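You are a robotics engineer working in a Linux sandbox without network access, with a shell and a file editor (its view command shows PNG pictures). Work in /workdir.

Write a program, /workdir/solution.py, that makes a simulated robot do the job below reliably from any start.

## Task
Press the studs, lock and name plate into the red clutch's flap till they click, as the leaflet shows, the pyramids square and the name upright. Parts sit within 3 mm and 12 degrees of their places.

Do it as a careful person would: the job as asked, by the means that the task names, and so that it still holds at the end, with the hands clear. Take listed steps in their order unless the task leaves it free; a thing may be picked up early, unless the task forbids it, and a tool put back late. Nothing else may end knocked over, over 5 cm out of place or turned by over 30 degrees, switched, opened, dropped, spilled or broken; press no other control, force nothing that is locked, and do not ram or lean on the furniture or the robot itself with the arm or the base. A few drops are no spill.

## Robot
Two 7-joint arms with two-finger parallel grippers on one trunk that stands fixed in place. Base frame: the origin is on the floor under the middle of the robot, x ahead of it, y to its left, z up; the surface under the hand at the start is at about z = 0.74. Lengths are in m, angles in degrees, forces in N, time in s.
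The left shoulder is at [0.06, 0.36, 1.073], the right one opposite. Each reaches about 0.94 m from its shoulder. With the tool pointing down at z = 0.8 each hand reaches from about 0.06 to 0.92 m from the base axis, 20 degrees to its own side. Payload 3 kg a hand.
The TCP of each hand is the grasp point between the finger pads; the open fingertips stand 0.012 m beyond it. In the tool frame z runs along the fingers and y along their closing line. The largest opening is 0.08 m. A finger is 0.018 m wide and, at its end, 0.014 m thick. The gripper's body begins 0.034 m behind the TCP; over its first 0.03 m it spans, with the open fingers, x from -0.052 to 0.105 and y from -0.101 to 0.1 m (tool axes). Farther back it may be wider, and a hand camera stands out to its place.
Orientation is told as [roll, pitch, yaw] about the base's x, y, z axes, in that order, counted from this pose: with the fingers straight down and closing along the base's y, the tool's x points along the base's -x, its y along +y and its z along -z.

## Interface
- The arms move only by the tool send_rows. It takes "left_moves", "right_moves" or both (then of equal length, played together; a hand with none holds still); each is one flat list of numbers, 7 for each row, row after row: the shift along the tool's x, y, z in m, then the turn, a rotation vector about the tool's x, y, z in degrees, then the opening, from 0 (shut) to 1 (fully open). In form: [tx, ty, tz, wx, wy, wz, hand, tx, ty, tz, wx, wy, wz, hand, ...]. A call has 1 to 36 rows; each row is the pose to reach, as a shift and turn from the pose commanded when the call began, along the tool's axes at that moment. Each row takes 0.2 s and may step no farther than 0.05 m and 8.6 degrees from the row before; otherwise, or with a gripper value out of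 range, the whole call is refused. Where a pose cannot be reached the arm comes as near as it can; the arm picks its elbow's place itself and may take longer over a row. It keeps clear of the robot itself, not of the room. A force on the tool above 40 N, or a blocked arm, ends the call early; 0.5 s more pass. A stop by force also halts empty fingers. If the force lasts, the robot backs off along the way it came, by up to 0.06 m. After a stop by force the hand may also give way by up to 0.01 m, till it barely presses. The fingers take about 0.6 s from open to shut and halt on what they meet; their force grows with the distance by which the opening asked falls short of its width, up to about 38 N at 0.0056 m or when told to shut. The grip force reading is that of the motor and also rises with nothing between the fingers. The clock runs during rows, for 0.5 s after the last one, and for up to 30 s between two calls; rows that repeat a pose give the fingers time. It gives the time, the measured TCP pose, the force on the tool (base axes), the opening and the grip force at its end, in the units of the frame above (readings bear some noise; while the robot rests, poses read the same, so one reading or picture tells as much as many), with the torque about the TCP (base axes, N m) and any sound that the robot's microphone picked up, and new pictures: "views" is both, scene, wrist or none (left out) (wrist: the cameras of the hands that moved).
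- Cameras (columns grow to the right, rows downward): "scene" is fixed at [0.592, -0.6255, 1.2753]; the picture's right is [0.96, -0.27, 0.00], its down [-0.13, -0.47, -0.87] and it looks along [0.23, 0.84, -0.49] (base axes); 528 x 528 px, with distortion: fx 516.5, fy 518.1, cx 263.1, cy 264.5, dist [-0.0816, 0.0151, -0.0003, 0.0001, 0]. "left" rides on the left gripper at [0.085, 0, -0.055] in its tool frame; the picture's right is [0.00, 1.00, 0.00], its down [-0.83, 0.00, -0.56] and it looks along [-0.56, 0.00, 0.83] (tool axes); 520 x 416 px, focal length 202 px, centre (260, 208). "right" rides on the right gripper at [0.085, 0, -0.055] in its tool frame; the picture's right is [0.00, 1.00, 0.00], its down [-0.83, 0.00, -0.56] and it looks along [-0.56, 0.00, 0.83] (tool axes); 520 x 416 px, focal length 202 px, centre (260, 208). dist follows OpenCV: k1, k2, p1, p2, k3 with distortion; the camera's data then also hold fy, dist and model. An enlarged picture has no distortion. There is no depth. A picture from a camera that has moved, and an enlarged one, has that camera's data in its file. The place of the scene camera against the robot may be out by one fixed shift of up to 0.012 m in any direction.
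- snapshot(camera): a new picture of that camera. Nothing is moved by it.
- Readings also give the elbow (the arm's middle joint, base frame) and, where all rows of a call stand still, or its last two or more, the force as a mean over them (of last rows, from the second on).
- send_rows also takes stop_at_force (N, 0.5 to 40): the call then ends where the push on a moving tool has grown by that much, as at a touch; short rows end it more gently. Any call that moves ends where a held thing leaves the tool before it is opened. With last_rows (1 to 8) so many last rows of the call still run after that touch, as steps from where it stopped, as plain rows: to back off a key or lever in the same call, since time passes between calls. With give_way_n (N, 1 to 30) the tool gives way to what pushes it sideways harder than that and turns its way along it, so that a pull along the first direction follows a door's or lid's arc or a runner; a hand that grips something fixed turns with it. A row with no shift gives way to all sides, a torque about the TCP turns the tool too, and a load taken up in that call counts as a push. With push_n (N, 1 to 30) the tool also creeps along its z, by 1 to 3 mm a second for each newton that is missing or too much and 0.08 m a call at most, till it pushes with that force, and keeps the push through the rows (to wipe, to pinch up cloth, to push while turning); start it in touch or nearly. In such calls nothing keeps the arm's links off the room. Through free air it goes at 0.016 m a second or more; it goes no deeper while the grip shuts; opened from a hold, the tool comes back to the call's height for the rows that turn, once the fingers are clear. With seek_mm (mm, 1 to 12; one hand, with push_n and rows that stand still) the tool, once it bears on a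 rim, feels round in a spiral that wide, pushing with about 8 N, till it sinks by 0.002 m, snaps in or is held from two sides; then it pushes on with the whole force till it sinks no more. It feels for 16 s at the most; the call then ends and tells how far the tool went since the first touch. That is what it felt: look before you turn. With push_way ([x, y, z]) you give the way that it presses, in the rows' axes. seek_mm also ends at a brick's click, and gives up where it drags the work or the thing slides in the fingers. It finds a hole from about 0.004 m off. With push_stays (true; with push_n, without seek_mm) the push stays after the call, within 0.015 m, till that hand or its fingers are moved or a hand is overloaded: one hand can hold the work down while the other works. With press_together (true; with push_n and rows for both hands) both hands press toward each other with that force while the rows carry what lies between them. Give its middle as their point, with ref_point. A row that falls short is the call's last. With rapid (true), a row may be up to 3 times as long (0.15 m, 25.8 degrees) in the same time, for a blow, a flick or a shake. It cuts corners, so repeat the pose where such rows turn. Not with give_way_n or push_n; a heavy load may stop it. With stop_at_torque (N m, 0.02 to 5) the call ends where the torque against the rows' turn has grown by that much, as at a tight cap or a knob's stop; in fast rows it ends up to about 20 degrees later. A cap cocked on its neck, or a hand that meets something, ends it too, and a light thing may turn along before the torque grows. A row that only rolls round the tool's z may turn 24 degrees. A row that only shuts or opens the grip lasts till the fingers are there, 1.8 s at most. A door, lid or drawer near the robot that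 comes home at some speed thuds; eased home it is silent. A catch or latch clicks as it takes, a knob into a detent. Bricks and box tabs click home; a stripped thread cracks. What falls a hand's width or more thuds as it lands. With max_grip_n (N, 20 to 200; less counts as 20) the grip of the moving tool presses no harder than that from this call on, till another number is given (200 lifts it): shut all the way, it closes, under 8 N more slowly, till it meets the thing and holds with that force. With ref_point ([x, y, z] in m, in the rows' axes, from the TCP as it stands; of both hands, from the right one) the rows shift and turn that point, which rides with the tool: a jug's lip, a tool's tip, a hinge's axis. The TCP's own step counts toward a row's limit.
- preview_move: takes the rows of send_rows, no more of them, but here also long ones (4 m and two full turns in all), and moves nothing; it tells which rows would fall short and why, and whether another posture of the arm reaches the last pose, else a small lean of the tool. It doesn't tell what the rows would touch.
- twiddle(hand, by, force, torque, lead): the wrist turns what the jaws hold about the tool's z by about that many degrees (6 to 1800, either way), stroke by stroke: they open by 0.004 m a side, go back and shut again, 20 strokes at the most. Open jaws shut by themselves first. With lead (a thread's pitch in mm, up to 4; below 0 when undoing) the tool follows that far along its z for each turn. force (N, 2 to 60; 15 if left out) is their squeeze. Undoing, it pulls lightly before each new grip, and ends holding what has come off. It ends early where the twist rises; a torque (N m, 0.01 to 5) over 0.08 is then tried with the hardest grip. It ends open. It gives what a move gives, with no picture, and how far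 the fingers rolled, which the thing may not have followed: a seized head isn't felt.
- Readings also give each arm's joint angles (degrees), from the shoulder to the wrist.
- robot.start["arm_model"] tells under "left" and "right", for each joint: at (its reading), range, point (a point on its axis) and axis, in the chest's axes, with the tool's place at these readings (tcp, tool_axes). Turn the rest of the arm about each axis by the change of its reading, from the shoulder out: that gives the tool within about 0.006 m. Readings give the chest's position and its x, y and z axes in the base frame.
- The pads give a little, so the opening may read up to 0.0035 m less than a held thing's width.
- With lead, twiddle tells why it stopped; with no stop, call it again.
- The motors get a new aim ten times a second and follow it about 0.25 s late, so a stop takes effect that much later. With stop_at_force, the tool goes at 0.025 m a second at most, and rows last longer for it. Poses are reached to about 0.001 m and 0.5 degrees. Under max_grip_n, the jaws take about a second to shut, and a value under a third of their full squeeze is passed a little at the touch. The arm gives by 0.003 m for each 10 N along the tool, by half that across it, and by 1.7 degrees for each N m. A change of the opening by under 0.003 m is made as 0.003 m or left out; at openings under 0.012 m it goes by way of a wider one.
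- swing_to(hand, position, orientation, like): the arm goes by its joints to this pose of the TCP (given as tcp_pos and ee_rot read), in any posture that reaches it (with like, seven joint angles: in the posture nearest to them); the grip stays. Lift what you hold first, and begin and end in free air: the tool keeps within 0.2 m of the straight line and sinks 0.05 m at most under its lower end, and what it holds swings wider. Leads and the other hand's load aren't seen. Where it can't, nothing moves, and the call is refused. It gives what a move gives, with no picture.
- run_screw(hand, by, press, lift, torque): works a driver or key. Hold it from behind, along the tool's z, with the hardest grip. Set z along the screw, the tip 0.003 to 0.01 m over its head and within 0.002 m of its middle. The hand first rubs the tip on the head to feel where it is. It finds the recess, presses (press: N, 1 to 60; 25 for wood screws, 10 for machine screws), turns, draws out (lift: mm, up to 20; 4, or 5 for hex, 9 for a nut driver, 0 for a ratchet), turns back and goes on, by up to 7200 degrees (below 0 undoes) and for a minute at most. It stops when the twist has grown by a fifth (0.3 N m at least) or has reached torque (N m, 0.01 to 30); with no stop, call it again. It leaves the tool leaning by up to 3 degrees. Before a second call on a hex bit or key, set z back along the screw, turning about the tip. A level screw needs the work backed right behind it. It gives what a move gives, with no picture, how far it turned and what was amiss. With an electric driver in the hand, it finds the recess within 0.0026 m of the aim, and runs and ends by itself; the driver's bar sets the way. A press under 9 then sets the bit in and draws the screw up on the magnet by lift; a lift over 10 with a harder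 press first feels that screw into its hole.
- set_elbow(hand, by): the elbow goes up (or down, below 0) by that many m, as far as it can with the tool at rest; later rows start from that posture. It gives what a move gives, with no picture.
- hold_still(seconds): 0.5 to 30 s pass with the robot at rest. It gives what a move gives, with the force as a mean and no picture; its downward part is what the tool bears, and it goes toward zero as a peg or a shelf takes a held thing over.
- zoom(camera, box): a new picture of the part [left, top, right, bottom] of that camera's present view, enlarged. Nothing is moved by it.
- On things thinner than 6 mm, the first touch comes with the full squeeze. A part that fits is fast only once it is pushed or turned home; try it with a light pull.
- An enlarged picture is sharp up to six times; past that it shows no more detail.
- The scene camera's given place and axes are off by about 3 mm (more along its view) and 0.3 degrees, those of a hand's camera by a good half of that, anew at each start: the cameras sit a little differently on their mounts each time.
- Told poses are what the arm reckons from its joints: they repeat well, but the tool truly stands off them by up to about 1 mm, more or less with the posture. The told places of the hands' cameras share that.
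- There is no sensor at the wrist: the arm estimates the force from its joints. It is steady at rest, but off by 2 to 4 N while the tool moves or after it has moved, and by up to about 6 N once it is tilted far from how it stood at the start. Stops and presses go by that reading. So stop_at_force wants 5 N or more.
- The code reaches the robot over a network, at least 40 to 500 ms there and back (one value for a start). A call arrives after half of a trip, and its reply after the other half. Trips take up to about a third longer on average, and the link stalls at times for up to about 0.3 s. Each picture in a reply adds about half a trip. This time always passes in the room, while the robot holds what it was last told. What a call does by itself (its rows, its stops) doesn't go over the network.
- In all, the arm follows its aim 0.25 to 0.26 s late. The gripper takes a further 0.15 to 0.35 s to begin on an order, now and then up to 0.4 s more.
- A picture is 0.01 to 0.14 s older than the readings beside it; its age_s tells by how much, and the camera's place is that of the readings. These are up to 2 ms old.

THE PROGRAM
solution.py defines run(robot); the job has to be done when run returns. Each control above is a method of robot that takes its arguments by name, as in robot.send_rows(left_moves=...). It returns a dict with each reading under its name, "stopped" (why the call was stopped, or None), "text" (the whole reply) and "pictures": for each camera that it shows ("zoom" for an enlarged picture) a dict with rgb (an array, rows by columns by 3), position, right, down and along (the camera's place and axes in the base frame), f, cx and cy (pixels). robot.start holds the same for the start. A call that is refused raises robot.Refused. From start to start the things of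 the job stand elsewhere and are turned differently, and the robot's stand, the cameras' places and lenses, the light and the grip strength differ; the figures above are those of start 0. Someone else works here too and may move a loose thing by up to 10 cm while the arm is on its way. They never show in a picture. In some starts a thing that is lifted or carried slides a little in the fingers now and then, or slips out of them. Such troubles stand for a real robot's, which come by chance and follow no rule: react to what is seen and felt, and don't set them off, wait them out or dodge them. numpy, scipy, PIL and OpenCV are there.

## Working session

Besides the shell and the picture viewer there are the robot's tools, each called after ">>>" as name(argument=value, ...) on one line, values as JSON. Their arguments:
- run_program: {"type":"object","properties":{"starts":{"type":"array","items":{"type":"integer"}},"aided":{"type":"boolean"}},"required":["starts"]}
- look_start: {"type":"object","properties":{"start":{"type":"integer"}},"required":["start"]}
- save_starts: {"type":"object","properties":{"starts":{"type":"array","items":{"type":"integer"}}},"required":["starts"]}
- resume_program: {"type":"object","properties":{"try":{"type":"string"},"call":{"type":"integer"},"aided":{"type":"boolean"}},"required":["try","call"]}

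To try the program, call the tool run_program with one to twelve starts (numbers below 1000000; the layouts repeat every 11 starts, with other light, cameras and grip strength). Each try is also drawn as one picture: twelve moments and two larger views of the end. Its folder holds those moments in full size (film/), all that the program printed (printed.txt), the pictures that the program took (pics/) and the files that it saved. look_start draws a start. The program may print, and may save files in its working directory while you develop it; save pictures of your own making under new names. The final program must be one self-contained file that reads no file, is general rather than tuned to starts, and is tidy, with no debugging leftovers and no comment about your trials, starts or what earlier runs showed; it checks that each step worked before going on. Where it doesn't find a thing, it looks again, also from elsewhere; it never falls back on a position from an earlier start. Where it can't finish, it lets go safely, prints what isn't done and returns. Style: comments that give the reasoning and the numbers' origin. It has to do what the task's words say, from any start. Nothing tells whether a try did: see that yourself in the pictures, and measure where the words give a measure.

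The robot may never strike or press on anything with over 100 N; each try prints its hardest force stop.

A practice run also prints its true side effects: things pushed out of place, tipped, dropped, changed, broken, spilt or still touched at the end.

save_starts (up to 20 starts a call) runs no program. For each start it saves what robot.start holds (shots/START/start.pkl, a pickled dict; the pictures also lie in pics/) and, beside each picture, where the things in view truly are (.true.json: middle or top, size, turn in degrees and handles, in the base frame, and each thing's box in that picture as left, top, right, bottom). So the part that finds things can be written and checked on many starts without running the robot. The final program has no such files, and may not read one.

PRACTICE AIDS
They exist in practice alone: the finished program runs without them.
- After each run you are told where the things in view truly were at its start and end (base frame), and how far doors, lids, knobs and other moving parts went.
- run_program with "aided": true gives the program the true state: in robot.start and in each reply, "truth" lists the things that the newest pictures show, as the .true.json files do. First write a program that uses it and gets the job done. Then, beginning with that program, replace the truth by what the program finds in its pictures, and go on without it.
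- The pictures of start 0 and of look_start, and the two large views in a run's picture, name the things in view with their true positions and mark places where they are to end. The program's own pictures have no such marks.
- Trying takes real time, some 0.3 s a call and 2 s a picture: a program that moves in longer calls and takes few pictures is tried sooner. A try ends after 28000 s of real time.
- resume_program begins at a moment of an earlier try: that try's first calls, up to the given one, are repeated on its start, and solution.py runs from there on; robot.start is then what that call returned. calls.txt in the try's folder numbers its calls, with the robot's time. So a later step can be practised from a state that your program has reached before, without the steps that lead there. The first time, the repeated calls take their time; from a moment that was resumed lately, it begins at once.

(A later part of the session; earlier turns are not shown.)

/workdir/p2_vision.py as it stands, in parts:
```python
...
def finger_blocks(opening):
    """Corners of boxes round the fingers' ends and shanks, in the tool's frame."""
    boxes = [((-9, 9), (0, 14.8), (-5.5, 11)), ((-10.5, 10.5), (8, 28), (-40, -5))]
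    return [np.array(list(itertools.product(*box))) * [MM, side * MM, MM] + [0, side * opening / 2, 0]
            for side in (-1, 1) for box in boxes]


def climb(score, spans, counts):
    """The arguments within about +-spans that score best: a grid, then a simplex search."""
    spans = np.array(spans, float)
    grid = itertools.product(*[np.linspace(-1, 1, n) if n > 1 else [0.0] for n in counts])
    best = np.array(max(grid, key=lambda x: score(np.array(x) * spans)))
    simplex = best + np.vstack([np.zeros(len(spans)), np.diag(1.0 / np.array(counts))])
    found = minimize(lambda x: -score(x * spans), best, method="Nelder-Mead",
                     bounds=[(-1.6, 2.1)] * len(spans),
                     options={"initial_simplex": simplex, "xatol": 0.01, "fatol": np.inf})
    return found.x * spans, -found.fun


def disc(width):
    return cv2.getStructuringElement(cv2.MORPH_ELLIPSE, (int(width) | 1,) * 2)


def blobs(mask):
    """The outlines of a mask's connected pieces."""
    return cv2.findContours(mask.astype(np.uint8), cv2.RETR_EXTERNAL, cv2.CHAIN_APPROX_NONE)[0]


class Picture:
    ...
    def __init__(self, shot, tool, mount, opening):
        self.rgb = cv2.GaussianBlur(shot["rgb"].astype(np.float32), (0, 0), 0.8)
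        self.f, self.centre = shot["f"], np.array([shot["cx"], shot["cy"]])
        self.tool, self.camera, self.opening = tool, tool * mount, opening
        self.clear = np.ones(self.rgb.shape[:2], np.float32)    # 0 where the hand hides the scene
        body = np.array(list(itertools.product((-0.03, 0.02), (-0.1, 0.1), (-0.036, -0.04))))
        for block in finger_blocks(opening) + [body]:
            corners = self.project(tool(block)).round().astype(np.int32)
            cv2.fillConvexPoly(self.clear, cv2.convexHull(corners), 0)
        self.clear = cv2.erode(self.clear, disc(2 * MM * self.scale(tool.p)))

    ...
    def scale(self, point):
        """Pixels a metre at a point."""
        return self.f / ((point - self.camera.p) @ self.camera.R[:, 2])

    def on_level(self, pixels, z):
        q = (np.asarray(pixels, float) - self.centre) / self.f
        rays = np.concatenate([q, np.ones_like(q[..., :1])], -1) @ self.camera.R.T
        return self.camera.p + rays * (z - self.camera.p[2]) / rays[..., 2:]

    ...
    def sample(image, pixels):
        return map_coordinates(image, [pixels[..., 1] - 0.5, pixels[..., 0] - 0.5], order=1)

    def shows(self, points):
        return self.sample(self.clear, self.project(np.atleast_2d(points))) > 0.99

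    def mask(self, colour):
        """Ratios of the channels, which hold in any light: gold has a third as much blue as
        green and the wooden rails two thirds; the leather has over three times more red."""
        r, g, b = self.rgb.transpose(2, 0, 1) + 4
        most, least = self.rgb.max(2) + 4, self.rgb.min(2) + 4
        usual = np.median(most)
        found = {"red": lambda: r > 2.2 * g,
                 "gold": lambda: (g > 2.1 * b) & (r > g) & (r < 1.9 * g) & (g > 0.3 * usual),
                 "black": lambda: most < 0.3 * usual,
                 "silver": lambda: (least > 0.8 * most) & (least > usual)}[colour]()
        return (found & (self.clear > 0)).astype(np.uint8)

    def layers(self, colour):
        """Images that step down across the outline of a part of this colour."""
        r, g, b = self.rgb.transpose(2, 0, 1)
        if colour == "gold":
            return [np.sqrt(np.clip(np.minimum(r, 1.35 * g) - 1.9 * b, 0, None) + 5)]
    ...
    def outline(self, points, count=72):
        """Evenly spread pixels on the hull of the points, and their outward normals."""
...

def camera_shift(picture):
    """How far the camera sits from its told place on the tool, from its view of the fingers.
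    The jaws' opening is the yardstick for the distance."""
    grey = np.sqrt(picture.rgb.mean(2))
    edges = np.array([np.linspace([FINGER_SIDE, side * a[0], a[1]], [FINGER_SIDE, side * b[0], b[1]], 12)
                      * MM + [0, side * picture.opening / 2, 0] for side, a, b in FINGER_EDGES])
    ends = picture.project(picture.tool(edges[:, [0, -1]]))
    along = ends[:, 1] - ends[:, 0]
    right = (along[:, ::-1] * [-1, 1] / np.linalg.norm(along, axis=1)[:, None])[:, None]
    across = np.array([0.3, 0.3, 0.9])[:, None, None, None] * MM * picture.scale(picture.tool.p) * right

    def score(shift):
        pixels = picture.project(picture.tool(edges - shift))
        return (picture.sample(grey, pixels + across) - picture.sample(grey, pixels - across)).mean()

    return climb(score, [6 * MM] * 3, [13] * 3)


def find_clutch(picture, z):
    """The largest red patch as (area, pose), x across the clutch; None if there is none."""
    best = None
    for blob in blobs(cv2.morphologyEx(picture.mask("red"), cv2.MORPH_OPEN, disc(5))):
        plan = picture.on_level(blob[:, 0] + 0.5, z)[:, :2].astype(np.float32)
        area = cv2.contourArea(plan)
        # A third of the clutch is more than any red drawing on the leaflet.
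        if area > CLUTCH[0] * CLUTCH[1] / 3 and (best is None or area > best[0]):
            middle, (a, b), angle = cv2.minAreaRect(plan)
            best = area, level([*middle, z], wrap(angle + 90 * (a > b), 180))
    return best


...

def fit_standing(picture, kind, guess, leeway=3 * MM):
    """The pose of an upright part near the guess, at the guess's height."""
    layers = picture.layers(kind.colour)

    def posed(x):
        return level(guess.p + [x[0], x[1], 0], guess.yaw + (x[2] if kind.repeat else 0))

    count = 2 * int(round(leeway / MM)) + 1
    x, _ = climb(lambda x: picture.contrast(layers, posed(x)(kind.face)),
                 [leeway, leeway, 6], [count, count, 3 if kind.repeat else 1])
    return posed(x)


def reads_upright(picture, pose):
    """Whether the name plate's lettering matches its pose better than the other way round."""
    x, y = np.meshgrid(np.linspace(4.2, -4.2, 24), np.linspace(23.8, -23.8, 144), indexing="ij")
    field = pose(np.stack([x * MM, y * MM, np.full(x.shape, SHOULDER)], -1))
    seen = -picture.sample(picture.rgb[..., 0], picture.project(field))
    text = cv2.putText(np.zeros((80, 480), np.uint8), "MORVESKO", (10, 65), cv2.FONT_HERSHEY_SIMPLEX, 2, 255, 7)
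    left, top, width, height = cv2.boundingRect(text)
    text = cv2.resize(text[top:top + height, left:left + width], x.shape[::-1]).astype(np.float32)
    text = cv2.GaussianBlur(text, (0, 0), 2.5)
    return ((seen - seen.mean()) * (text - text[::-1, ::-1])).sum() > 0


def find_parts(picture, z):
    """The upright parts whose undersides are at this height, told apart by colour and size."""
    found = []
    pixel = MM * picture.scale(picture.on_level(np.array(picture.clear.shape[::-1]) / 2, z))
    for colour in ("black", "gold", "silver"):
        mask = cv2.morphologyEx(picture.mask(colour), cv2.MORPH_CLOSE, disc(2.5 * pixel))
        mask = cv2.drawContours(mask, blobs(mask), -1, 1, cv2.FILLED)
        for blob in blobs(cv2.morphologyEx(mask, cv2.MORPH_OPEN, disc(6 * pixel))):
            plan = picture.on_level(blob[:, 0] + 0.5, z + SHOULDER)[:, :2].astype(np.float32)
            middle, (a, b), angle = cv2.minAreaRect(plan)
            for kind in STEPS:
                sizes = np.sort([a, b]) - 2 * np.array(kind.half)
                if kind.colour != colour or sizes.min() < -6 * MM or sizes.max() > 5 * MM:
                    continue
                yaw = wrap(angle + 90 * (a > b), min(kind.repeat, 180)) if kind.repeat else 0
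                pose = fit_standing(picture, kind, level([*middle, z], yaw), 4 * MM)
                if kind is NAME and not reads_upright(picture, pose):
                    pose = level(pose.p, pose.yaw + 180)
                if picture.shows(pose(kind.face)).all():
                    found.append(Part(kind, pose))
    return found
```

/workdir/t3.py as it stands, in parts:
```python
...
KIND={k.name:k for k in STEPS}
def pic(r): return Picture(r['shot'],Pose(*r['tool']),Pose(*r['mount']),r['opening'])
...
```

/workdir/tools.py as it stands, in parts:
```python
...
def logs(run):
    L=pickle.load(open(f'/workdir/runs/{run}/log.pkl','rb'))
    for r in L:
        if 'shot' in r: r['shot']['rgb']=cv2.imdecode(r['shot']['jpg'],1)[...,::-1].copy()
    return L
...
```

```bash
cd /workdir && mkdir -p old && cp p?_*.py old/ && cat > p1_kit.py <<'EOF'
"""Press the studs, the lock and the name plate into the flap of the red clutch.

The board lies at the edge of the arms' reach, so the hands work leaning forward, turned half
round: that puts each hand camera on the far side, looking almost straight down on the work.
A part that gets lost is searched for, turned upright on the table if need be, and fitted.
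Units are m, degrees and N, in the base frame unless told otherwise.
"""
import itertools
from dataclasses import dataclass

import cv2
import numpy as np
from scipy.ndimage import map_coordinates
from scipy.optimize import least_squares, minimize
from scipy.spatial import ConvexHull
from scipy.spatial.transform import Rotation

# --------------------------------------------------------------------------------- geometry

MM = 0.001
UP = np.array([0.0, 0.0, 1.0])


class Trouble(Exception):
    """A step did not work out."""


def turn(axis, degrees):
    return Rotation.from_euler(axis, degrees, degrees=True).as_matrix()


def spin(vector):
    return Rotation.from_rotvec(vector, degrees=True).as_matrix()


def spin_of(R):
    return Rotation.from_matrix(R).as_rotvec(degrees=True)


def wrap(degrees, period=360.0):
    return (degrees + period / 2) % period - period / 2


def toward(heading):
    return np.array([np.cos(np.radians(heading)), np.sin(np.radians(heading)), 0])


def bearing(vector):
    return np.degrees(np.arctan2(vector[1], vector[0]))


def angle(a, b):
    """Between two unit vectors."""
    return np.degrees(np.arccos(np.clip(a @ b, -1, 1)))


def apart(a, b):
    """Distance in plan."""
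    return np.hypot(a[0] - b[0], a[1] - b[1])


def grid(*axes):
    return np.array(list(itertools.product(*axes)), float)


def slab(half_x, half_y, radius, z, count=16):
    """Points round a level rectangle with rounded corners (a circle, if they meet). From mm."""
    a = (np.arange(count) + 0.5) * 2 * np.pi / count
    x = np.sign(np.cos(a)) * (half_x - radius) + radius * np.cos(a)
    y = np.sign(np.sin(a)) * (half_y - radius) + radius * np.sin(a)
    return np.column_stack([x, y, np.full(count, z)]) * MM


def ring(radius, z, count=16):
    return slab(radius, radius, radius, z, count)


@dataclass(eq=False)
class Pose:
    p: np.ndarray
    R: np.ndarray

    def __call__(self, points):
        return np.asarray(points, float) @ self.R.T + self.p

    def __mul__(self, other):
        return Pose(self(other.p), self.R @ other.R)

    def inverse(self):
        return Pose(-self.R.T @ self.p, self.R.T)

    def moved(self, shift):
        return Pose(self.p + shift, self.R)

    @property
    def yaw(self):
        return bearing(self.R[:, 1]) - 90


def level(point, yaw=0.0):
    return Pose(np.array(point, float), turn("z", yaw))


class Solid:
    """The convex hull of some rings of points. Its edges are cut into pieces of 1.5 mm, each
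    with its middle, its length as a vector, and the normals of the two faces that meet there."""

    def __init__(self, *rings):
        hull = ConvexHull(np.vstack(rings))
        self.points, self.faces, self.planes = hull.points, hull.simplices, hull.equations
        self.normals, pieces = hull.equations[:, :3], []
        for face, neighbours in enumerate(hull.neighbors):
            for corner, other in enumerate(neighbours):
                if face < other and angle(self.normals[face], self.normals[other]) > 1:
                    a, b = self.points[np.delete(self.faces[face], corner)]
                    count = int(np.ceil(np.linalg.norm(b - a) / (1.5 * MM)))
                    step = (b - a) / count
                    pieces += [(a + step * (k + 0.5), step, *self.normals[[face, other]]) for k in range(count)]
        self.middles, self.lengths, self.one_side, self.other_side = np.array(pieces).transpose(1, 0, 2)

    def shown(self, eye):
        """The pieces that make an outline or a crease of over 30 degrees, seen from this way."""
        one, other = self.one_side @ eye > 0, self.other_side @ eye > 0
        return np.flatnonzero((one != other) | one & ((self.one_side * self.other_side).sum(1) < 0.87))

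    def hides(self, points, eye):
        """Whether the line from each point toward the eye runs through the solid."""
        rate = self.normals @ eye + 1e-9
        meets = -(points @ self.normals.T + self.planes[:, 3]) / rate
        return meets[:, rate > 0].min(1) > np.maximum(meets[:, rate < 0].max(1), 0.2 * MM)


@dataclass(eq=False)
class Block:
    """Something in the way: a rounded rectangle at the height of its top, and all below it."""
    top: Pose
    half: tuple
    corner: float = 0.0

    def beside(self, points):
        outside = np.abs(self.top.inverse()(points)[..., :2]) - self.half + self.corner
        return np.maximum(np.linalg.norm(np.maximum(outside, 0), axis=-1) - self.corner, 0)

    def above(self, points):
        return np.maximum(points[..., 2] - self.top.p[2], 0)


def clearance(points, blocks):
    """The least distance from the blocks. Heights are known by touch and so about three times
    better than places in plan: a gap above a block counts that much more."""
    return min(np.hypot(block.beside(points), 3 * block.above(points)).min() for block in blocks)


def buried(points, blocks):
    return np.any([block.beside(points) + block.above(points) == 0 for block in blocks], axis=0)


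# ---------------------------------------------------------------------------------- the kit
# Sizes are measured from close pictures. A part's frame has its origin in the middle of its
# underside, z up, y along its length and x toward the top of the lettering. The flap's frame
# lies on the flap, in the middle of the holes, with x toward the hinge.

PIN = 6 * MM              # length of the pins
SHOULDER = 5 * MM         # every part has upright sides this high, which is where it is gripped
CORE = SHOULDER / 2 * UP  # the point between those sides
HOLE = 4.2 * MM           # width of the flap's holes
CLUTCH = (0.120, 0.200)   # the clutch in plan
FLAP_OVER_RAIL = 26.5 * MM
FLAP_OVER_TABLE = 51 * MM
TABLE = 0.74              # from the robot's description; only the first look relies on it

# What stands about, in the flap's frame: middle of the top, then half sizes, in mm.
BOARD = [(-9, 0, 0, 60, 100),                                                   # the clutch
         *[(x, y, -26.5, 15, 15) for x in (-63, 47) for y in (-94, 94)],        # its corner blocks
         (-23, 235, -26.5, 5, 85), (-23, -235, -26.5, 5, 85),                   # the near rails
         (57, 225, -26.5, 5, 62), (57, -232, -26.5, 5, 74),                     # the far rails
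         (32, 0, -39, 120, 380), (0, 0, -51, 1000, 1000)]                       # mat and table


class Kind:
    def __init__(self, name, colour, half, corner, repeat, press, places, body, pins=(0,)):
        self.name, self.colour = name, colour
        self.half, self.corner = np.array(half) * MM, corner * MM       # its plan
        self.repeat = repeat        # the smallest turn after which it looks the same; 0 if round
        self.press = press          # the force that snaps it home, with a margin
        self.places = np.array(places) * MM                             # where the leaflet has it
        self.pins = [Solid(np.vstack([ring(1.5, 0), ring(1.5, -4), ring(0.8, -6)]) + [0, y * MM, 0]) for y in pins]
        self.holes = [np.array([0, y * MM, 0]) for y in pins]
        self.solids = self.pins + body
        self.points = np.vstack([solid.points for solid in self.solids])
        self.height = self.points[:, 2].max()


def square(half, z):
    return grid((-half, half), (-half, half), [z]) * MM


# The leaflet's steps 2 to 6, in its order. Studs snap at about 15 N, two pins at about 25 N.
CONE = Kind("cone stud", "black", (7, 7), 7, 0, 22, grid([0], (63.5, 0, -63.5), [0]),
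            [Solid(ring(7, 0), ring(7, 5), ring(1.6, 13))])
NAME = Kind("name plate", "gold", (8, 26), 2, 360, 30, [(31, 0, 0)],
            [Solid(slab(8, 26, 2, 0), slab(8, 26, 2, 5))], pins=(-14, 14))
LOCK = Kind("turn lock", "gold", (12, 21), 5, 180, 30, [(-31, 0, 0)],
            [Solid(slab(12, 21, 5, 0), slab(12, 21, 5, 5)), Solid(slab(2.5, 10.5, 1, 8), slab(2.5, 10.5, 1, 17))],
            pins=(-14, 14))
DOME = Kind("dome stud", "silver", (7.5, 7.5), 7.5, 0, 22, grid((31, -31), (47, -47), [0]),
            [Solid(ring(7.5, 0), *[ring(7.5 * np.cos(a), 5 + 6 * np.sin(a)) for a in np.linspace(0, 1.5, 7)])])
PYRAMID = Kind("pyramid stud", "gold", (7, 7), 0, 90, 22, grid((31, -31), (80, -80), [0]),
               [Solid(square(7, 0), square(7, 5), square(1.2, 11))])
STEPS = [CONE, NAME, LOCK, DOME, PYRAMID]
HOLES = np.array([place + hole for kind in STEPS for place in kind.places for hole in kind.holes])


@dataclass(eq=False)
class Part:
    kind: Kind
    pose: Pose
    stray: bool = False     # it lies about, and not in a known hole
    presses: int = 0
    home: bool = False

    @property
    def block(self):
        return Block(self.pose.moved((self.kind.height + MM) * UP), self.kind.half, self.kind.corner)


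@dataclass(eq=False)
class Place:
    kind: Kind
    on_flap: Pose
    part: Part = None


EOF
python3 - <<'EOF'
s=open('/workdir/old/p2_vision.py').read()
head=s[:s.index('    def mask(self, colour):')]
mid=s[s.index('def camera_shift'):s.index('def fit_standing')]
reads=s[s.index('def reads_upright'):s.index('def find_parts')]
head=head.replace('''    return [np.array(list(itertools.product(*box))) * [MM, side * MM, MM] + [0, side * opening / 2, 0]
            for side in (-1, 1) for box in boxes]''','''    return [grid(*box) * [MM, side * MM, MM] + [0, side * opening / 2, 0] for side in (-1, 1) for box in boxes]''')
head=head.replace('''    grid = itertools.product(*[np.linspace(-1, 1, n) if n > 1 else [0.0] for n in counts])
    best = np.array(max(grid, key=lambda x: score(np.array(x) * spans)))
''','''    best = max(grid(*[np.linspace(-1, 1, n) if n > 1 else [0] for n in counts]), key=lambda x: score(x * spans))
''')
head=head.replace("body = np.array(list(itertools.product((-0.03, 0.02), (-0.1, 0.1), (-0.036, -0.04))))","body = grid((-0.03, 0.02), (-0.1, 0.1), (-0.036, -0.04))")
new='''    def mask(self, colour):
        """Ratios of the channels, which hold in any light. The leather has over three times more
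        red than green. Gold has a third as much blue as green, even where it mirrors the mat or
        the leather, and the wooden rails have two thirds."""
        r, g, b = self.rgb.transpose(2, 0, 1) + 4
        most, least = self.rgb.max(2) + 4, self.rgb.min(2) + 4
        usual = np.median(most)
        found = {"red": r > 2.2 * g,
                 "gold": (g > 2.1 * b) & (r > g) & (r < 1.9 * g) & (g > 0.3 * usual),
                 "golden": g > 1.9 * b,
                 "black": (most < 0.45 * usual) & (least > 0.67 * most),
                 "silver": (least > 0.75 * most) & (least > 0.8 * usual)}[colour]
        return (found & (self.clear > 0)).astype(np.uint8)


'''
sight='''GRAIN = 0.3 * MM    # a Sight's pixel
SLACK = 24          # grains by which a Sight lets a part lie off its middle

# A polished face shows the part's own colour only if it mirrors the room, and not the table.
# For each colour: its mask; the least upward part of a mirrored ray that brings the colour out;
# how surely the colour is due outside the part, on the other faces and on those; and the weight
# of colour against edges.
LOOKS = {"black": ("black", -1.0, (0, 0.6, 0.6), 0.1),
         "gold": ("golden", -0.3, (0, 0.6, 1.0), 0.1),
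         "silver": ("silver", 0.3, (0, 0.03, 0.3), 0.05)}


class Sight:
    """A picture's small square round a part, which tells how well a pose of the part fits it."""

    def __init__(self, picture, kind, point, blocks=()):
        self.picture, self.kind = picture, kind
        self.size = int(2.6 * max(kind.half[1], 12 * MM) / GRAIN) + 2 * SLACK
        self.step = picture.scale(point) * GRAIN
        self.corner = picture.project(point) - self.step * self.size / 2
        pixels = self.corner + self.step * np.moveaxis(np.mgrid[:self.size, :self.size][::-1], 0, -1)
        seen = picture.sample(picture.clear, pixels)
        if blocks:
            rays = np.array([picture.on_level(pixels, point[2] + rise * MM) for rise in range(4, 46, 3)])
            seen *= ~buried(rays, blocks).any(0)
        colour, self.mirrored, due, weight = LOOKS[kind.colour]
        self.due = np.float32(due)
        coloured = picture.sample(picture.mask(colour).astype(np.float32), pixels)
        if kind is NAME:    # close the lettering
            coloured = cv2.morphologyEx(coloured, cv2.MORPH_CLOSE, disc(2.5 * MM / GRAIN))
        # How much of an edge runs through each grain, for eight directions of its normal. Faint
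        # edges count nearly as much as strong ones; specks and flat colour count against.
        tone = np.dstack([picture.sample(np.log(picture.rgb[..., k] + 8), pixels) for k in range(3)])
        down, right = np.gradient(cv2.GaussianBlur(tone, (0, 0), 1), axis=(0, 1))
        steps = np.array([np.linalg.norm(right * np.cos(a) + down * np.sin(a), axis=2)
                          for a in np.arange(8, dtype=np.float32) * np.pi / 8])
        steps /= steps + 0.06
        self.edges = (steps - 0.7 * np.roll(steps, 4, axis=0) - 0.2) * seen
        self.gains = [weight * coloured * seen, weight * (coloured - 1) * seen, -0.1 * steps.max(0) * seen]
        self.rgb = np.exp(tone) - 8  # DEV

    def project(self, points):
        return (self.picture.project(points) - self.corner) / self.step

    def fill(self, image, points, value):
        cv2.fillConvexPoly(image, cv2.convexHull((16 * self.project(points)).astype(np.int32)), value, shift=4)

    def areas(self, pose):
        """Images of where the colour may show, where it is due, and where the plain underside
        allows no edges: that is what tells a part on its head from an upright one."""
        faces, plain = np.zeros((2, self.size, self.size), np.uint8)
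        ray = pose.p - self.picture.camera.p
        ray /= np.linalg.norm(ray)
        for solid in self.kind.solids:
            normals = solid.normals @ pose.R.T
            bright = (normals @ ray < 0) & (ray[2] - 2 * (normals @ ray) * normals[:, 2] > self.mirrored)
            self.fill(faces, pose(solid.points), 1)
            if bright.any():
                self.fill(faces, pose(solid.points[solid.faces[bright].ravel()]), 2)
        if ray @ pose.R[:, 2] > 0:
            self.fill(plain, pose(slab(*self.kind.half / MM - 1.5, max(self.kind.corner / MM - 1.5, 0), 0)), 1)
            for pin, hole in zip(self.kind.pins, self.kind.holes):
                self.fill(plain, pose(hole + (pin.points - hole) * [1.6, 1.6, 1.1]), 0)
        return np.float32(faces > 0), self.due[faces], np.float32(plain)

    def lines(self, pose):
        """Direction, row, column and length of each piece of edge that the camera sees."""
        eye = pose.inverse()(self.picture.camera.p)
        eye /= np.linalg.norm(eye)
        ends = []
        for solid in self.kind.solids:
            pieces = solid.shown(eye)
            for other in self.kind.solids:
                if other is not solid:
                    pieces = pieces[~other.hides(solid.middles[pieces], eye)]
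            ends.append([solid.middles[pieces], solid.middles[pieces] + solid.lengths[pieces]])
        middles, ahead = self.project(pose(np.hstack(ends)))
        along = (ahead - middles).T
        return (np.round(bearing(along) / 22.5) + 4) % 8, middles[:, 1], middles[:, 0], np.hypot(*along)

    def score(self, pose):
        *where, length = self.lines(pose)
        return (map_coordinates(self.edges, where, order=1) @ length
                + sum(np.vdot(gain, area) for gain, area in zip(self.gains, self.areas(pose))))

    def scores(self, pose, shifts):
        """The scores of a pose at many small shifts at once."""
        table = sum(cv2.matchTemplate(np.float32(gain), area[SLACK:-SLACK, SLACK:-SLACK], cv2.TM_CCORR)
                    for gain, area in zip(self.gains, self.areas(pose)))
        *where, length = self.lines(pose)
        windows = np.lib.stride_tricks.sliding_window_view(self.edges, table.shape, (1, 2))
        way, row, column = np.round(where).astype(int)
        last = windows.shape[1] - 1
        table += np.tensordot(np.float32(length), windows[way, (row - SLACK).clip(0, last), (column - SLACK).clip(0, last)], 1)
        at = (self.project(pose.p + shifts) - self.project(pose.p)).round().astype(int).clip(-SLACK, SLACK)
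        return table[at[:, 1] + SLACK, at[:, 0] + SLACK]


def fit_pose(sights, guesses, leeway, turns):
    """The pose that fits the sights best, and the fit for each grain of the part's outline.

    Each guess is tried at all shifts within the leeway along x, y and z. The best few that
    differ are then refined, turning by about so many degrees round the part's own axes."""
    shifts = grid(*[np.linspace(-most, most, 2 * round(most / (0.6 * MM)) + 1) for most in leeway])
    spans = np.r_[np.minimum(leeway, 0.7 * MM), turns]
    tried, seeds = [], []
    for guess in guesses:
        scores = sum(sight.scores(guess, shifts) for sight in sights)
        tried.append((scores.max(), guess.moved(shifts[scores.argmax()])))
    for _, pose in sorted(tried, key=lambda pair: -pair[0]):
        if len(seeds) < 7 and all(angle(pose.R[:, 2], seed.R[:, 2]) > 22 for seed in seeds):
            seeds.append(pose)

    def refined(seed):
        def posed(free):
            x = np.zeros(6)
            x[spans > 0] = free
            return Pose(seed(CORE) + x[:3], seed.R @ spin(x[3:])) * Pose(-CORE, np.eye(3))

        free, score = climb(lambda free: sum(sight.score(posed(free)) for sight in sights),
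                            spans[spans > 0], [1] * np.count_nonzero(spans))
        return posed(free), score / len(sights) / (8 * np.mean(sights[0].kind.half) / GRAIN)

    return max(map(refined, seeds), key=lambda pair: pair[1])


def fit_near(picture, kind, guess, leeway=4 * MM, yaw=10):
    """A part's pose at the guess's height and tilt, and its fit."""
    yaws = range(-yaw, yaw + 1, 5) if kind.repeat else [0]
    return fit_pose([Sight(picture, kind, guess(CORE))], [guess * level([0, 0, 0], a) for a in yaws],
                    (leeway, leeway, 0), (0, 0, 3 if kind.repeat else 0))


def fit_lying(pictures, kind, point, blocks):
    """A part's pose however it lies, from several sides, and its fit."""
    sights = [Sight(picture, kind, point, blocks) for picture in pictures]
    guesses = [Pose(point, turn("yz", [tilt, yaw])) * Pose(-CORE, np.eye(3))
               for tilt in range(0, 181, 15) for yaw in range(0, 360, 12)]
    pose, fit = fit_pose(sights, guesses, [5 * MM] * 3, (8, 8, 8 if kind.repeat else 0))
    if angle(pose.R[:, 2], UP) < 8:     # no part rests at a slight tilt
        pose = level(pose.p, pose.yaw)
    if kind is NAME and not reads_upright(pictures[0], pose):
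        pose = pose * level([0, 0, 0], 180)
    return pose, fit


'''
find='''def find_parts(picture, z):
    """The upright parts whose undersides are at this height, told apart by colour and size."""
    found = []
    pixel = MM * picture.scale(picture.on_level(np.array(picture.clear.shape[::-1]) / 2, z))
    for colour in LOOKS:
        mask = cv2.morphologyEx(picture.mask(colour), cv2.MORPH_CLOSE, disc(2.5 * pixel))
        mask = cv2.drawContours(mask, blobs(mask), -1, 1, cv2.FILLED)
        for blob in blobs(cv2.morphologyEx(mask, cv2.MORPH_OPEN, disc(6 * pixel))):
            plan = picture.on_level(blob[:, 0] + 0.5, z + SHOULDER)[:, :2].astype(np.float32)
            middle, (a, b), slant = cv2.minAreaRect(plan)
            for kind in STEPS:
                sizes = np.sort([a, b]) - 2 * kind.half
                if kind.colour != colour or sizes.min() < -6 * MM or sizes.max() > 6 * MM:
                    continue
                yaw = wrap(slant + 90 * (a > b), min(kind.repeat, 180)) if kind.repeat else 0
                pose, fit = fit_near(picture, kind, level([*middle, z], yaw), 5 * MM, 40 if kind is PYRAMID else 10)
                if kind is NAME and not reads_upright(picture, pose):
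                    pose = level(pose.p, pose.yaw + 180)
                if picture.shows(pose(kind.points)).all():
                    found.append((Part(kind, pose), fit))
    return found


'''
open('/workdir/p2_vision.py','w').write(head+new+mid+sight+reads+find)
EOF
sed -i 's/middle, (a, b), angle = cv2.minAreaRect/middle, (a, b), slant = cv2.minAreaRect/; s/wrap(angle + 90/wrap(slant + 90/' p2_vision.py
cat > t7.py <<'EOF'
exec(open('t3.py').read().split("if __name__")[0])
import glob,time,sys
from multiprocessing import Pool
np.set_printoptions(precision=2,suppress=True,linewidth=200)
def one(d):
    out=[]
    for r in logs(d):
        if r['tag']=='take':
            kind=KIND[r['kind']]; p=pic(r)
            t=min([t for t in r['truth'] if t['name']==kind.name],key=lambda t:np.linalg.norm(t['centre']-r['part'][0]))
            t0=time.time(); pose,fit=fit_near(p,kind,Pose(*r['was'])); dt=time.time()-t0
            neg=max(fit_near(p,kind,Pose(*r['was']).moved([0,s*.023,0] if kind.half[1]<.01 else [s*.028,0,0]))[1] for s in(1,-1))
            out.append((kind.name,*(t['centre'][:2]-pose.p[:2])*1000,*(t['centre'][:2]-r['part'][0][:2])*1000,*(pose.p-r['part'][0])[:2]*1000,wrap(pose.yaw,90) if kind.repeat else 0,fit,neg,dt))
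    return out
if __name__=='__main__':
    cv2.setNumThreads(1)
    R=sum(Pool(2).map(one,[d[5:] for d in glob.glob('runs/011_start*')]),[])
    print('true-new, true-old, new-old, yaw, fit, neg, time')
    for k in KIND:
        a=np.array([r[1:] for r in R if r[0]==k]); print(k,len(a));print('  mean',a.mean(0));print('  sd  ',a.std(0));print('  min ',a.min(0));print('  max ',a.max(0))
EOF
OMP_NUM_THREADS=1 python3 t7.py
```

```text
true-new, true-old, new-old, yaw, fit, neg, time
cone stud 35
  mean [-0.5  -0.24 -0.15 -0.56  0.35 -0.32  0.    0.92 -0.13  0.05]
  sd   [0.26 0.52 0.22 0.47 0.17 0.25 0.   0.05 0.11 0.  ]
  min  [-0.95 -1.01 -0.62 -1.41 -0.06 -0.71  0.    0.82 -0.36  0.05]
  max  [0.04 1.15 0.26 0.44 0.74 0.3  0.   0.98 0.02 0.06]
name plate 15
  mean [-0.75 -0.27 -0.87 -0.27 -0.11 -0.    0.15  2.64 -1.85  0.15]
  sd   [0.49 0.63 0.45 0.62 0.27 0.23 0.35 0.17 0.06 0.03]
  min  [-1.74 -1.22 -1.5  -1.11 -0.49 -0.59 -0.36  2.29 -1.93  0.13]
  max  [ 0.09  1.09 -0.    1.09  0.38  0.48  0.65  2.82 -1.73  0.23]
turn lock 11
  mean [-0.63 -0.17 -1.02 -0.04 -0.39  0.13 -0.09  2.98 -1.88  0.14]
  sd   [0.48 0.64 0.46 0.67 0.14 0.2  0.38 0.08 0.06 0.01]
  min  [-1.53 -1.2  -1.83 -1.1  -0.69 -0.27 -0.95  2.86 -2.02  0.13]
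  max  [ 0.33  0.96 -0.13  1.43 -0.18  0.47  0.48  3.15 -1.8   0.15]
dome stud 52
  mean [-0.04 -0.3  -0.43 -0.26 -0.38  0.04  0.    0.59  0.01  0.05]
  sd   [0.5  0.53 0.43 0.54 0.2  0.2  0.   0.03 0.02 0.  ]
  min  [-1.04 -1.5  -1.53 -1.45 -0.9  -0.23  0.    0.53 -0.03  0.05]
  max  [0.92 1.18 0.51 1.03 0.08 1.07 0.   0.64 0.05 0.06]
pyramid stud 51
  mean [-0.12 -0.33 -0.07 -0.32  0.04  0.01  0.01  2.15 -0.47  0.08]
  sd   [0.34 0.49 0.31 0.47 0.1  0.09 0.47 0.11 0.12 0.01]
  min  [-0.73 -1.49 -0.49 -1.36 -0.19 -0.23 -1.23  1.88 -0.66  0.07]
  max  [ 1.02  0.94  0.85  0.9   0.24  0.2   1.03  2.27 -0.24  0.1 ]
```

```bash
cd /workdir && ls && cat build.sh && cat p1_kit.py
```

```text
__pycache__
all.pkl
base.py
build.sh
cal0.py
cal1.py
cal2.py
devtail.py
exp1.py
exp2.py
exp3.py
exp4.py
exp5.py
exp6.py
exp7.py
exp8.py
exp9.py
mont.py
old
p1_kit.py
p2_vision.py
p3_arm.py
p4_plan.py
p5_job.py
pics
runs
shots
solution.py
st1.py
start0
stray.py
t1.py
t2.py
t3.py
t4.py
t5.py
t6.py
t7.py
tools.py
v
#!/bin/bash
# build.sh dev -> solution.py with logging; build.sh -> the clean program
cd /workdir
if [ "$1" = dev ]; then cat p[1-9]_*.py devtail.py > solution.py; else cat p[1-9]_*.py | grep -v '# DEV$' > solution.py; fi
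python3 -m py_compile solution.py && wc -l solution.py
"""Press the studs, the lock and the name plate into the flap of the red clutch.

The board lies at the edge of the arms' reach, so the hands work leaning forward, turned half
round: that puts each hand camera on the far side, looking almost straight down on the work.
A part that gets lost is searched for, turned upright on the table if need be, and fitted.
Units are m, degrees and N, in the base frame unless told otherwise.
"""
import itertools
from dataclasses import dataclass

import cv2
import numpy as np
from scipy.ndimage import map_coordinates
from scipy.optimize import least_squares, minimize
from scipy.spatial import ConvexHull
from scipy.spatial.transform import Rotation

# --------------------------------------------------------------------------------- geometry

MM = 0.001
UP = np.array([0.0, 0.0, 1.0])


class Trouble(Exception):
    """A step did not work out."""


def turn(axis, degrees):
    return Rotation.from_euler(axis, degrees, degrees=True).as_matrix()


def spin(vector):
    return Rotation.from_rotvec(vector, degrees=True).as_matrix()


def spin_of(R):
    return Rotation.from_matrix(R).as_rotvec(degrees=True)


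def wrap(degrees, period=360.0):
    return (degrees + period / 2) % period - period / 2


def toward(heading):
    return np.array([np.cos(np.radians(heading)), np.sin(np.radians(heading)), 0])


def bearing(vector):
    return np.degrees(np.arctan2(vector[1], vector[0]))


def angle(a, b):
    """Between two unit vectors."""
    return np.degrees(np.arccos(np.clip(a @ b, -1, 1)))


def apart(a, b):
    """Distance in plan."""
    return np.hypot(a[0] - b[0], a[1] - b[1])


def grid(*axes):
    return np.array(list(itertools.product(*axes)), float)


def slab(half_x, half_y, radius, z, count=16):
    """Points round a level rectangle with rounded corners (a circle, if they meet). From mm."""
    a = (np.arange(count) + 0.5) * 2 * np.pi / count
    x = np.sign(np.cos(a)) * (half_x - radius) + radius * np.cos(a)
    y = np.sign(np.sin(a)) * (half_y - radius) + radius * np.sin(a)
    return np.column_stack([x, y, np.full(count, z)]) * MM


def ring(radius, z, count=16):
    return slab(radius, radius, radius, z, count)


@dataclass(eq=False)
class Pose:
    p: np.ndarray
    R: np.ndarray

    def __call__(self, points):
        return np.asarray(points, float) @ self.R.T + self.p

    def __mul__(self, other):
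        return Pose(self(other.p), self.R @ other.R)

    def inverse(self):
        return Pose(-self.R.T @ self.p, self.R.T)

    def moved(self, shift):
        return Pose(self.p + shift, self.R)

    @property
    def yaw(self):
        return bearing(self.R[:, 1]) - 90


def level(point, yaw=0.0):
    return Pose(np.array(point, float), turn("z", yaw))


class Solid:
    """The convex hull of some rings of points. Its edges are cut into pieces of 1.5 mm, each
    with its middle, its length as a vector, and the normals of the two faces that meet there."""

    def __init__(self, *rings):
        hull = ConvexHull(np.vstack(rings))
        self.points, self.faces, self.planes = hull.points, hull.simplices, hull.equations
        self.normals, pieces = hull.equations[:, :3], []
        for face, neighbours in enumerate(hull.neighbors):
            for corner, other in enumerate(neighbours):
                if face < other and angle(self.normals[face], self.normals[other]) > 1:
                    a, b = self.points[np.delete(self.faces[face], corner)]
                    count = int(np.ceil(np.linalg.norm(b - a) / (1.5 * MM)))
                    step = (b - a) / count
                    pieces += [(a + step * (k + 0.5), step, *self.normals[[face, other]]) for k in range(count)]
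        self.middles, self.lengths, self.one_side, self.other_side = np.array(pieces).transpose(1, 0, 2)

    def shown(self, eye):
        """The pieces that make an outline or a crease of over 30 degrees, seen from this way."""
        one, other = self.one_side @ eye > 0, self.other_side @ eye > 0
        return np.flatnonzero((one != other) | one & ((self.one_side * self.other_side).sum(1) < 0.87))

    def hides(self, points, eye):
        """Whether the line from each point toward the eye runs through the solid."""
        rate = self.normals @ eye + 1e-9
        meets = -(points @ self.normals.T + self.planes[:, 3]) / rate
        return meets[:, rate > 0].min(1) > np.maximum(meets[:, rate < 0].max(1), 0.2 * MM)


@dataclass(eq=False)
class Block:
    """Something in the way: a rounded rectangle at the height of its top, and all below it."""
    top: Pose
    half: tuple
    corner: float = 0.0

    def beside(self, points):
        outside = np.abs(self.top.inverse()(points)[..., :2]) - self.half + self.corner
        return np.maximum(np.linalg.norm(np.maximum(outside, 0), axis=-1) - self.corner, 0)

    def above(self, points):
        return np.maximum(points[..., 2] - self.top.p[2], 0)


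def clearance(points, blocks):
    """The least distance from the blocks. Heights are known by touch and so about three times
    better than places in plan: a gap above a block counts that much more."""
    return min(np.hypot(block.beside(points), 3 * block.above(points)).min() for block in blocks)


def buried(points, blocks):
    return np.any([block.beside(points) + block.above(points) == 0 for block in blocks], axis=0)


# ---------------------------------------------------------------------------------- the kit
# Sizes are measured from close pictures. A part's frame has its origin in the middle of its
# underside, z up, y along its length and x toward the top of the lettering. The flap's frame
# lies on the flap, in the middle of the holes, with x toward the hinge.

PIN = 6 * MM              # length of the pins
SHOULDER = 5 * MM         # every part has upright sides this high, which is where it is gripped
CORE = SHOULDER / 2 * UP  # the point between those sides
HOLE = 4.2 * MM           # width of the flap's holes
CLUTCH = (0.120, 0.200)   # the clutch in plan
FLAP_OVER_RAIL = 26.5 * MM
FLAP_OVER_TABLE = 51 * MM
TABLE = 0.74              # from the robot's description; only the first look relies on it

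# What stands about, in the flap's frame: middle of the top, then half sizes, in mm.
BOARD = [(-9, 0, 0, 60, 100),                                                   # the clutch
         *[(x, y, -26.5, 15, 15) for x in (-63, 47) for y in (-94, 94)],        # its corner blocks
         (-23, 235, -26.5, 5, 85), (-23, -235, -26.5, 5, 85),                   # the near rails
         (57, 225, -26.5, 5, 62), (57, -232, -26.5, 5, 74),                     # the far rails
         (32, 0, -39, 120, 380), (0, 0, -51, 1000, 1000)]                       # mat and table


class Kind:
    def __init__(self, name, colour, half, corner, repeat, press, places, body, pins=(0,)):
        self.name, self.colour = name, colour
        self.half, self.corner = np.array(half) * MM, corner * MM       # its plan
        self.repeat = repeat        # the smallest turn after which it looks the same; 0 if round
        self.press = press          # the force that snaps it home, with a margin
        self.places = np.array(places) * MM                             # where the leaflet has it
        self.pins = [Solid(np.vstack([ring(1.5, 0), ring(1.5, -4), ring(0.8, -6)]) + [0, y * MM, 0]) for y in pins]
        self.holes = [np.array([0, y * MM, 0]) for y in pins]
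        self.solids = self.pins + body
        self.points = np.vstack([solid.points for solid in self.solids])
        self.height = self.points[:, 2].max()


def square(half, z):
    return grid((-half, half), (-half, half), [z]) * MM


# The leaflet's steps 2 to 6, in its order. Studs snap at about 15 N, two pins at about 25 N.
CONE = Kind("cone stud", "black", (7, 7), 7, 0, 22, grid([0], (63.5, 0, -63.5), [0]),
            [Solid(ring(7, 0), ring(7, 5), ring(1.6, 13))])
NAME = Kind("name plate", "gold", (8, 26), 2, 360, 30, [(31, 0, 0)],
            [Solid(slab(8, 26, 2, 0), slab(8, 26, 2, 5))], pins=(-14, 14))
LOCK = Kind("turn lock", "gold", (12, 21), 5, 180, 30, [(-31, 0, 0)],
            [Solid(slab(12, 21, 5, 0), slab(12, 21, 5, 5)), Solid(slab(2.5, 10.5, 1, 8), slab(2.5, 10.5, 1, 17))],
            pins=(-14, 14))
DOME = Kind("dome stud", "silver", (7.5, 7.5), 7.5, 0, 22, grid((31, -31), (47, -47), [0]),
            [Solid(ring(7.5, 0), *[ring(7.5 * np.cos(a), 5 + 6 * np.sin(a)) for a in np.linspace(0, 1.5, 7)])])
PYRAMID = Kind("pyramid stud", "gold", (7, 7), 0, 90, 22, grid((31, -31), (80, -80), [0]),
               [Solid(square(7, 0), square(7, 5), square(1.2, 11))])
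STEPS = [CONE, NAME, LOCK, DOME, PYRAMID]
HOLES = np.array([place + hole for kind in STEPS for place in kind.places for hole in kind.holes])


@dataclass(eq=False)
class Part:
    kind: Kind
    pose: Pose
    stray: bool = False     # it lies about, and not in a known hole
    presses: int = 0
    home: bool = False

    @property
    def block(self):
        return Block(self.pose.moved((self.kind.height + MM) * UP), self.kind.half, self.kind.corner)


@dataclass(eq=False)
class Place:
    kind: Kind
    on_flap: Pose
    part: Part = None
```

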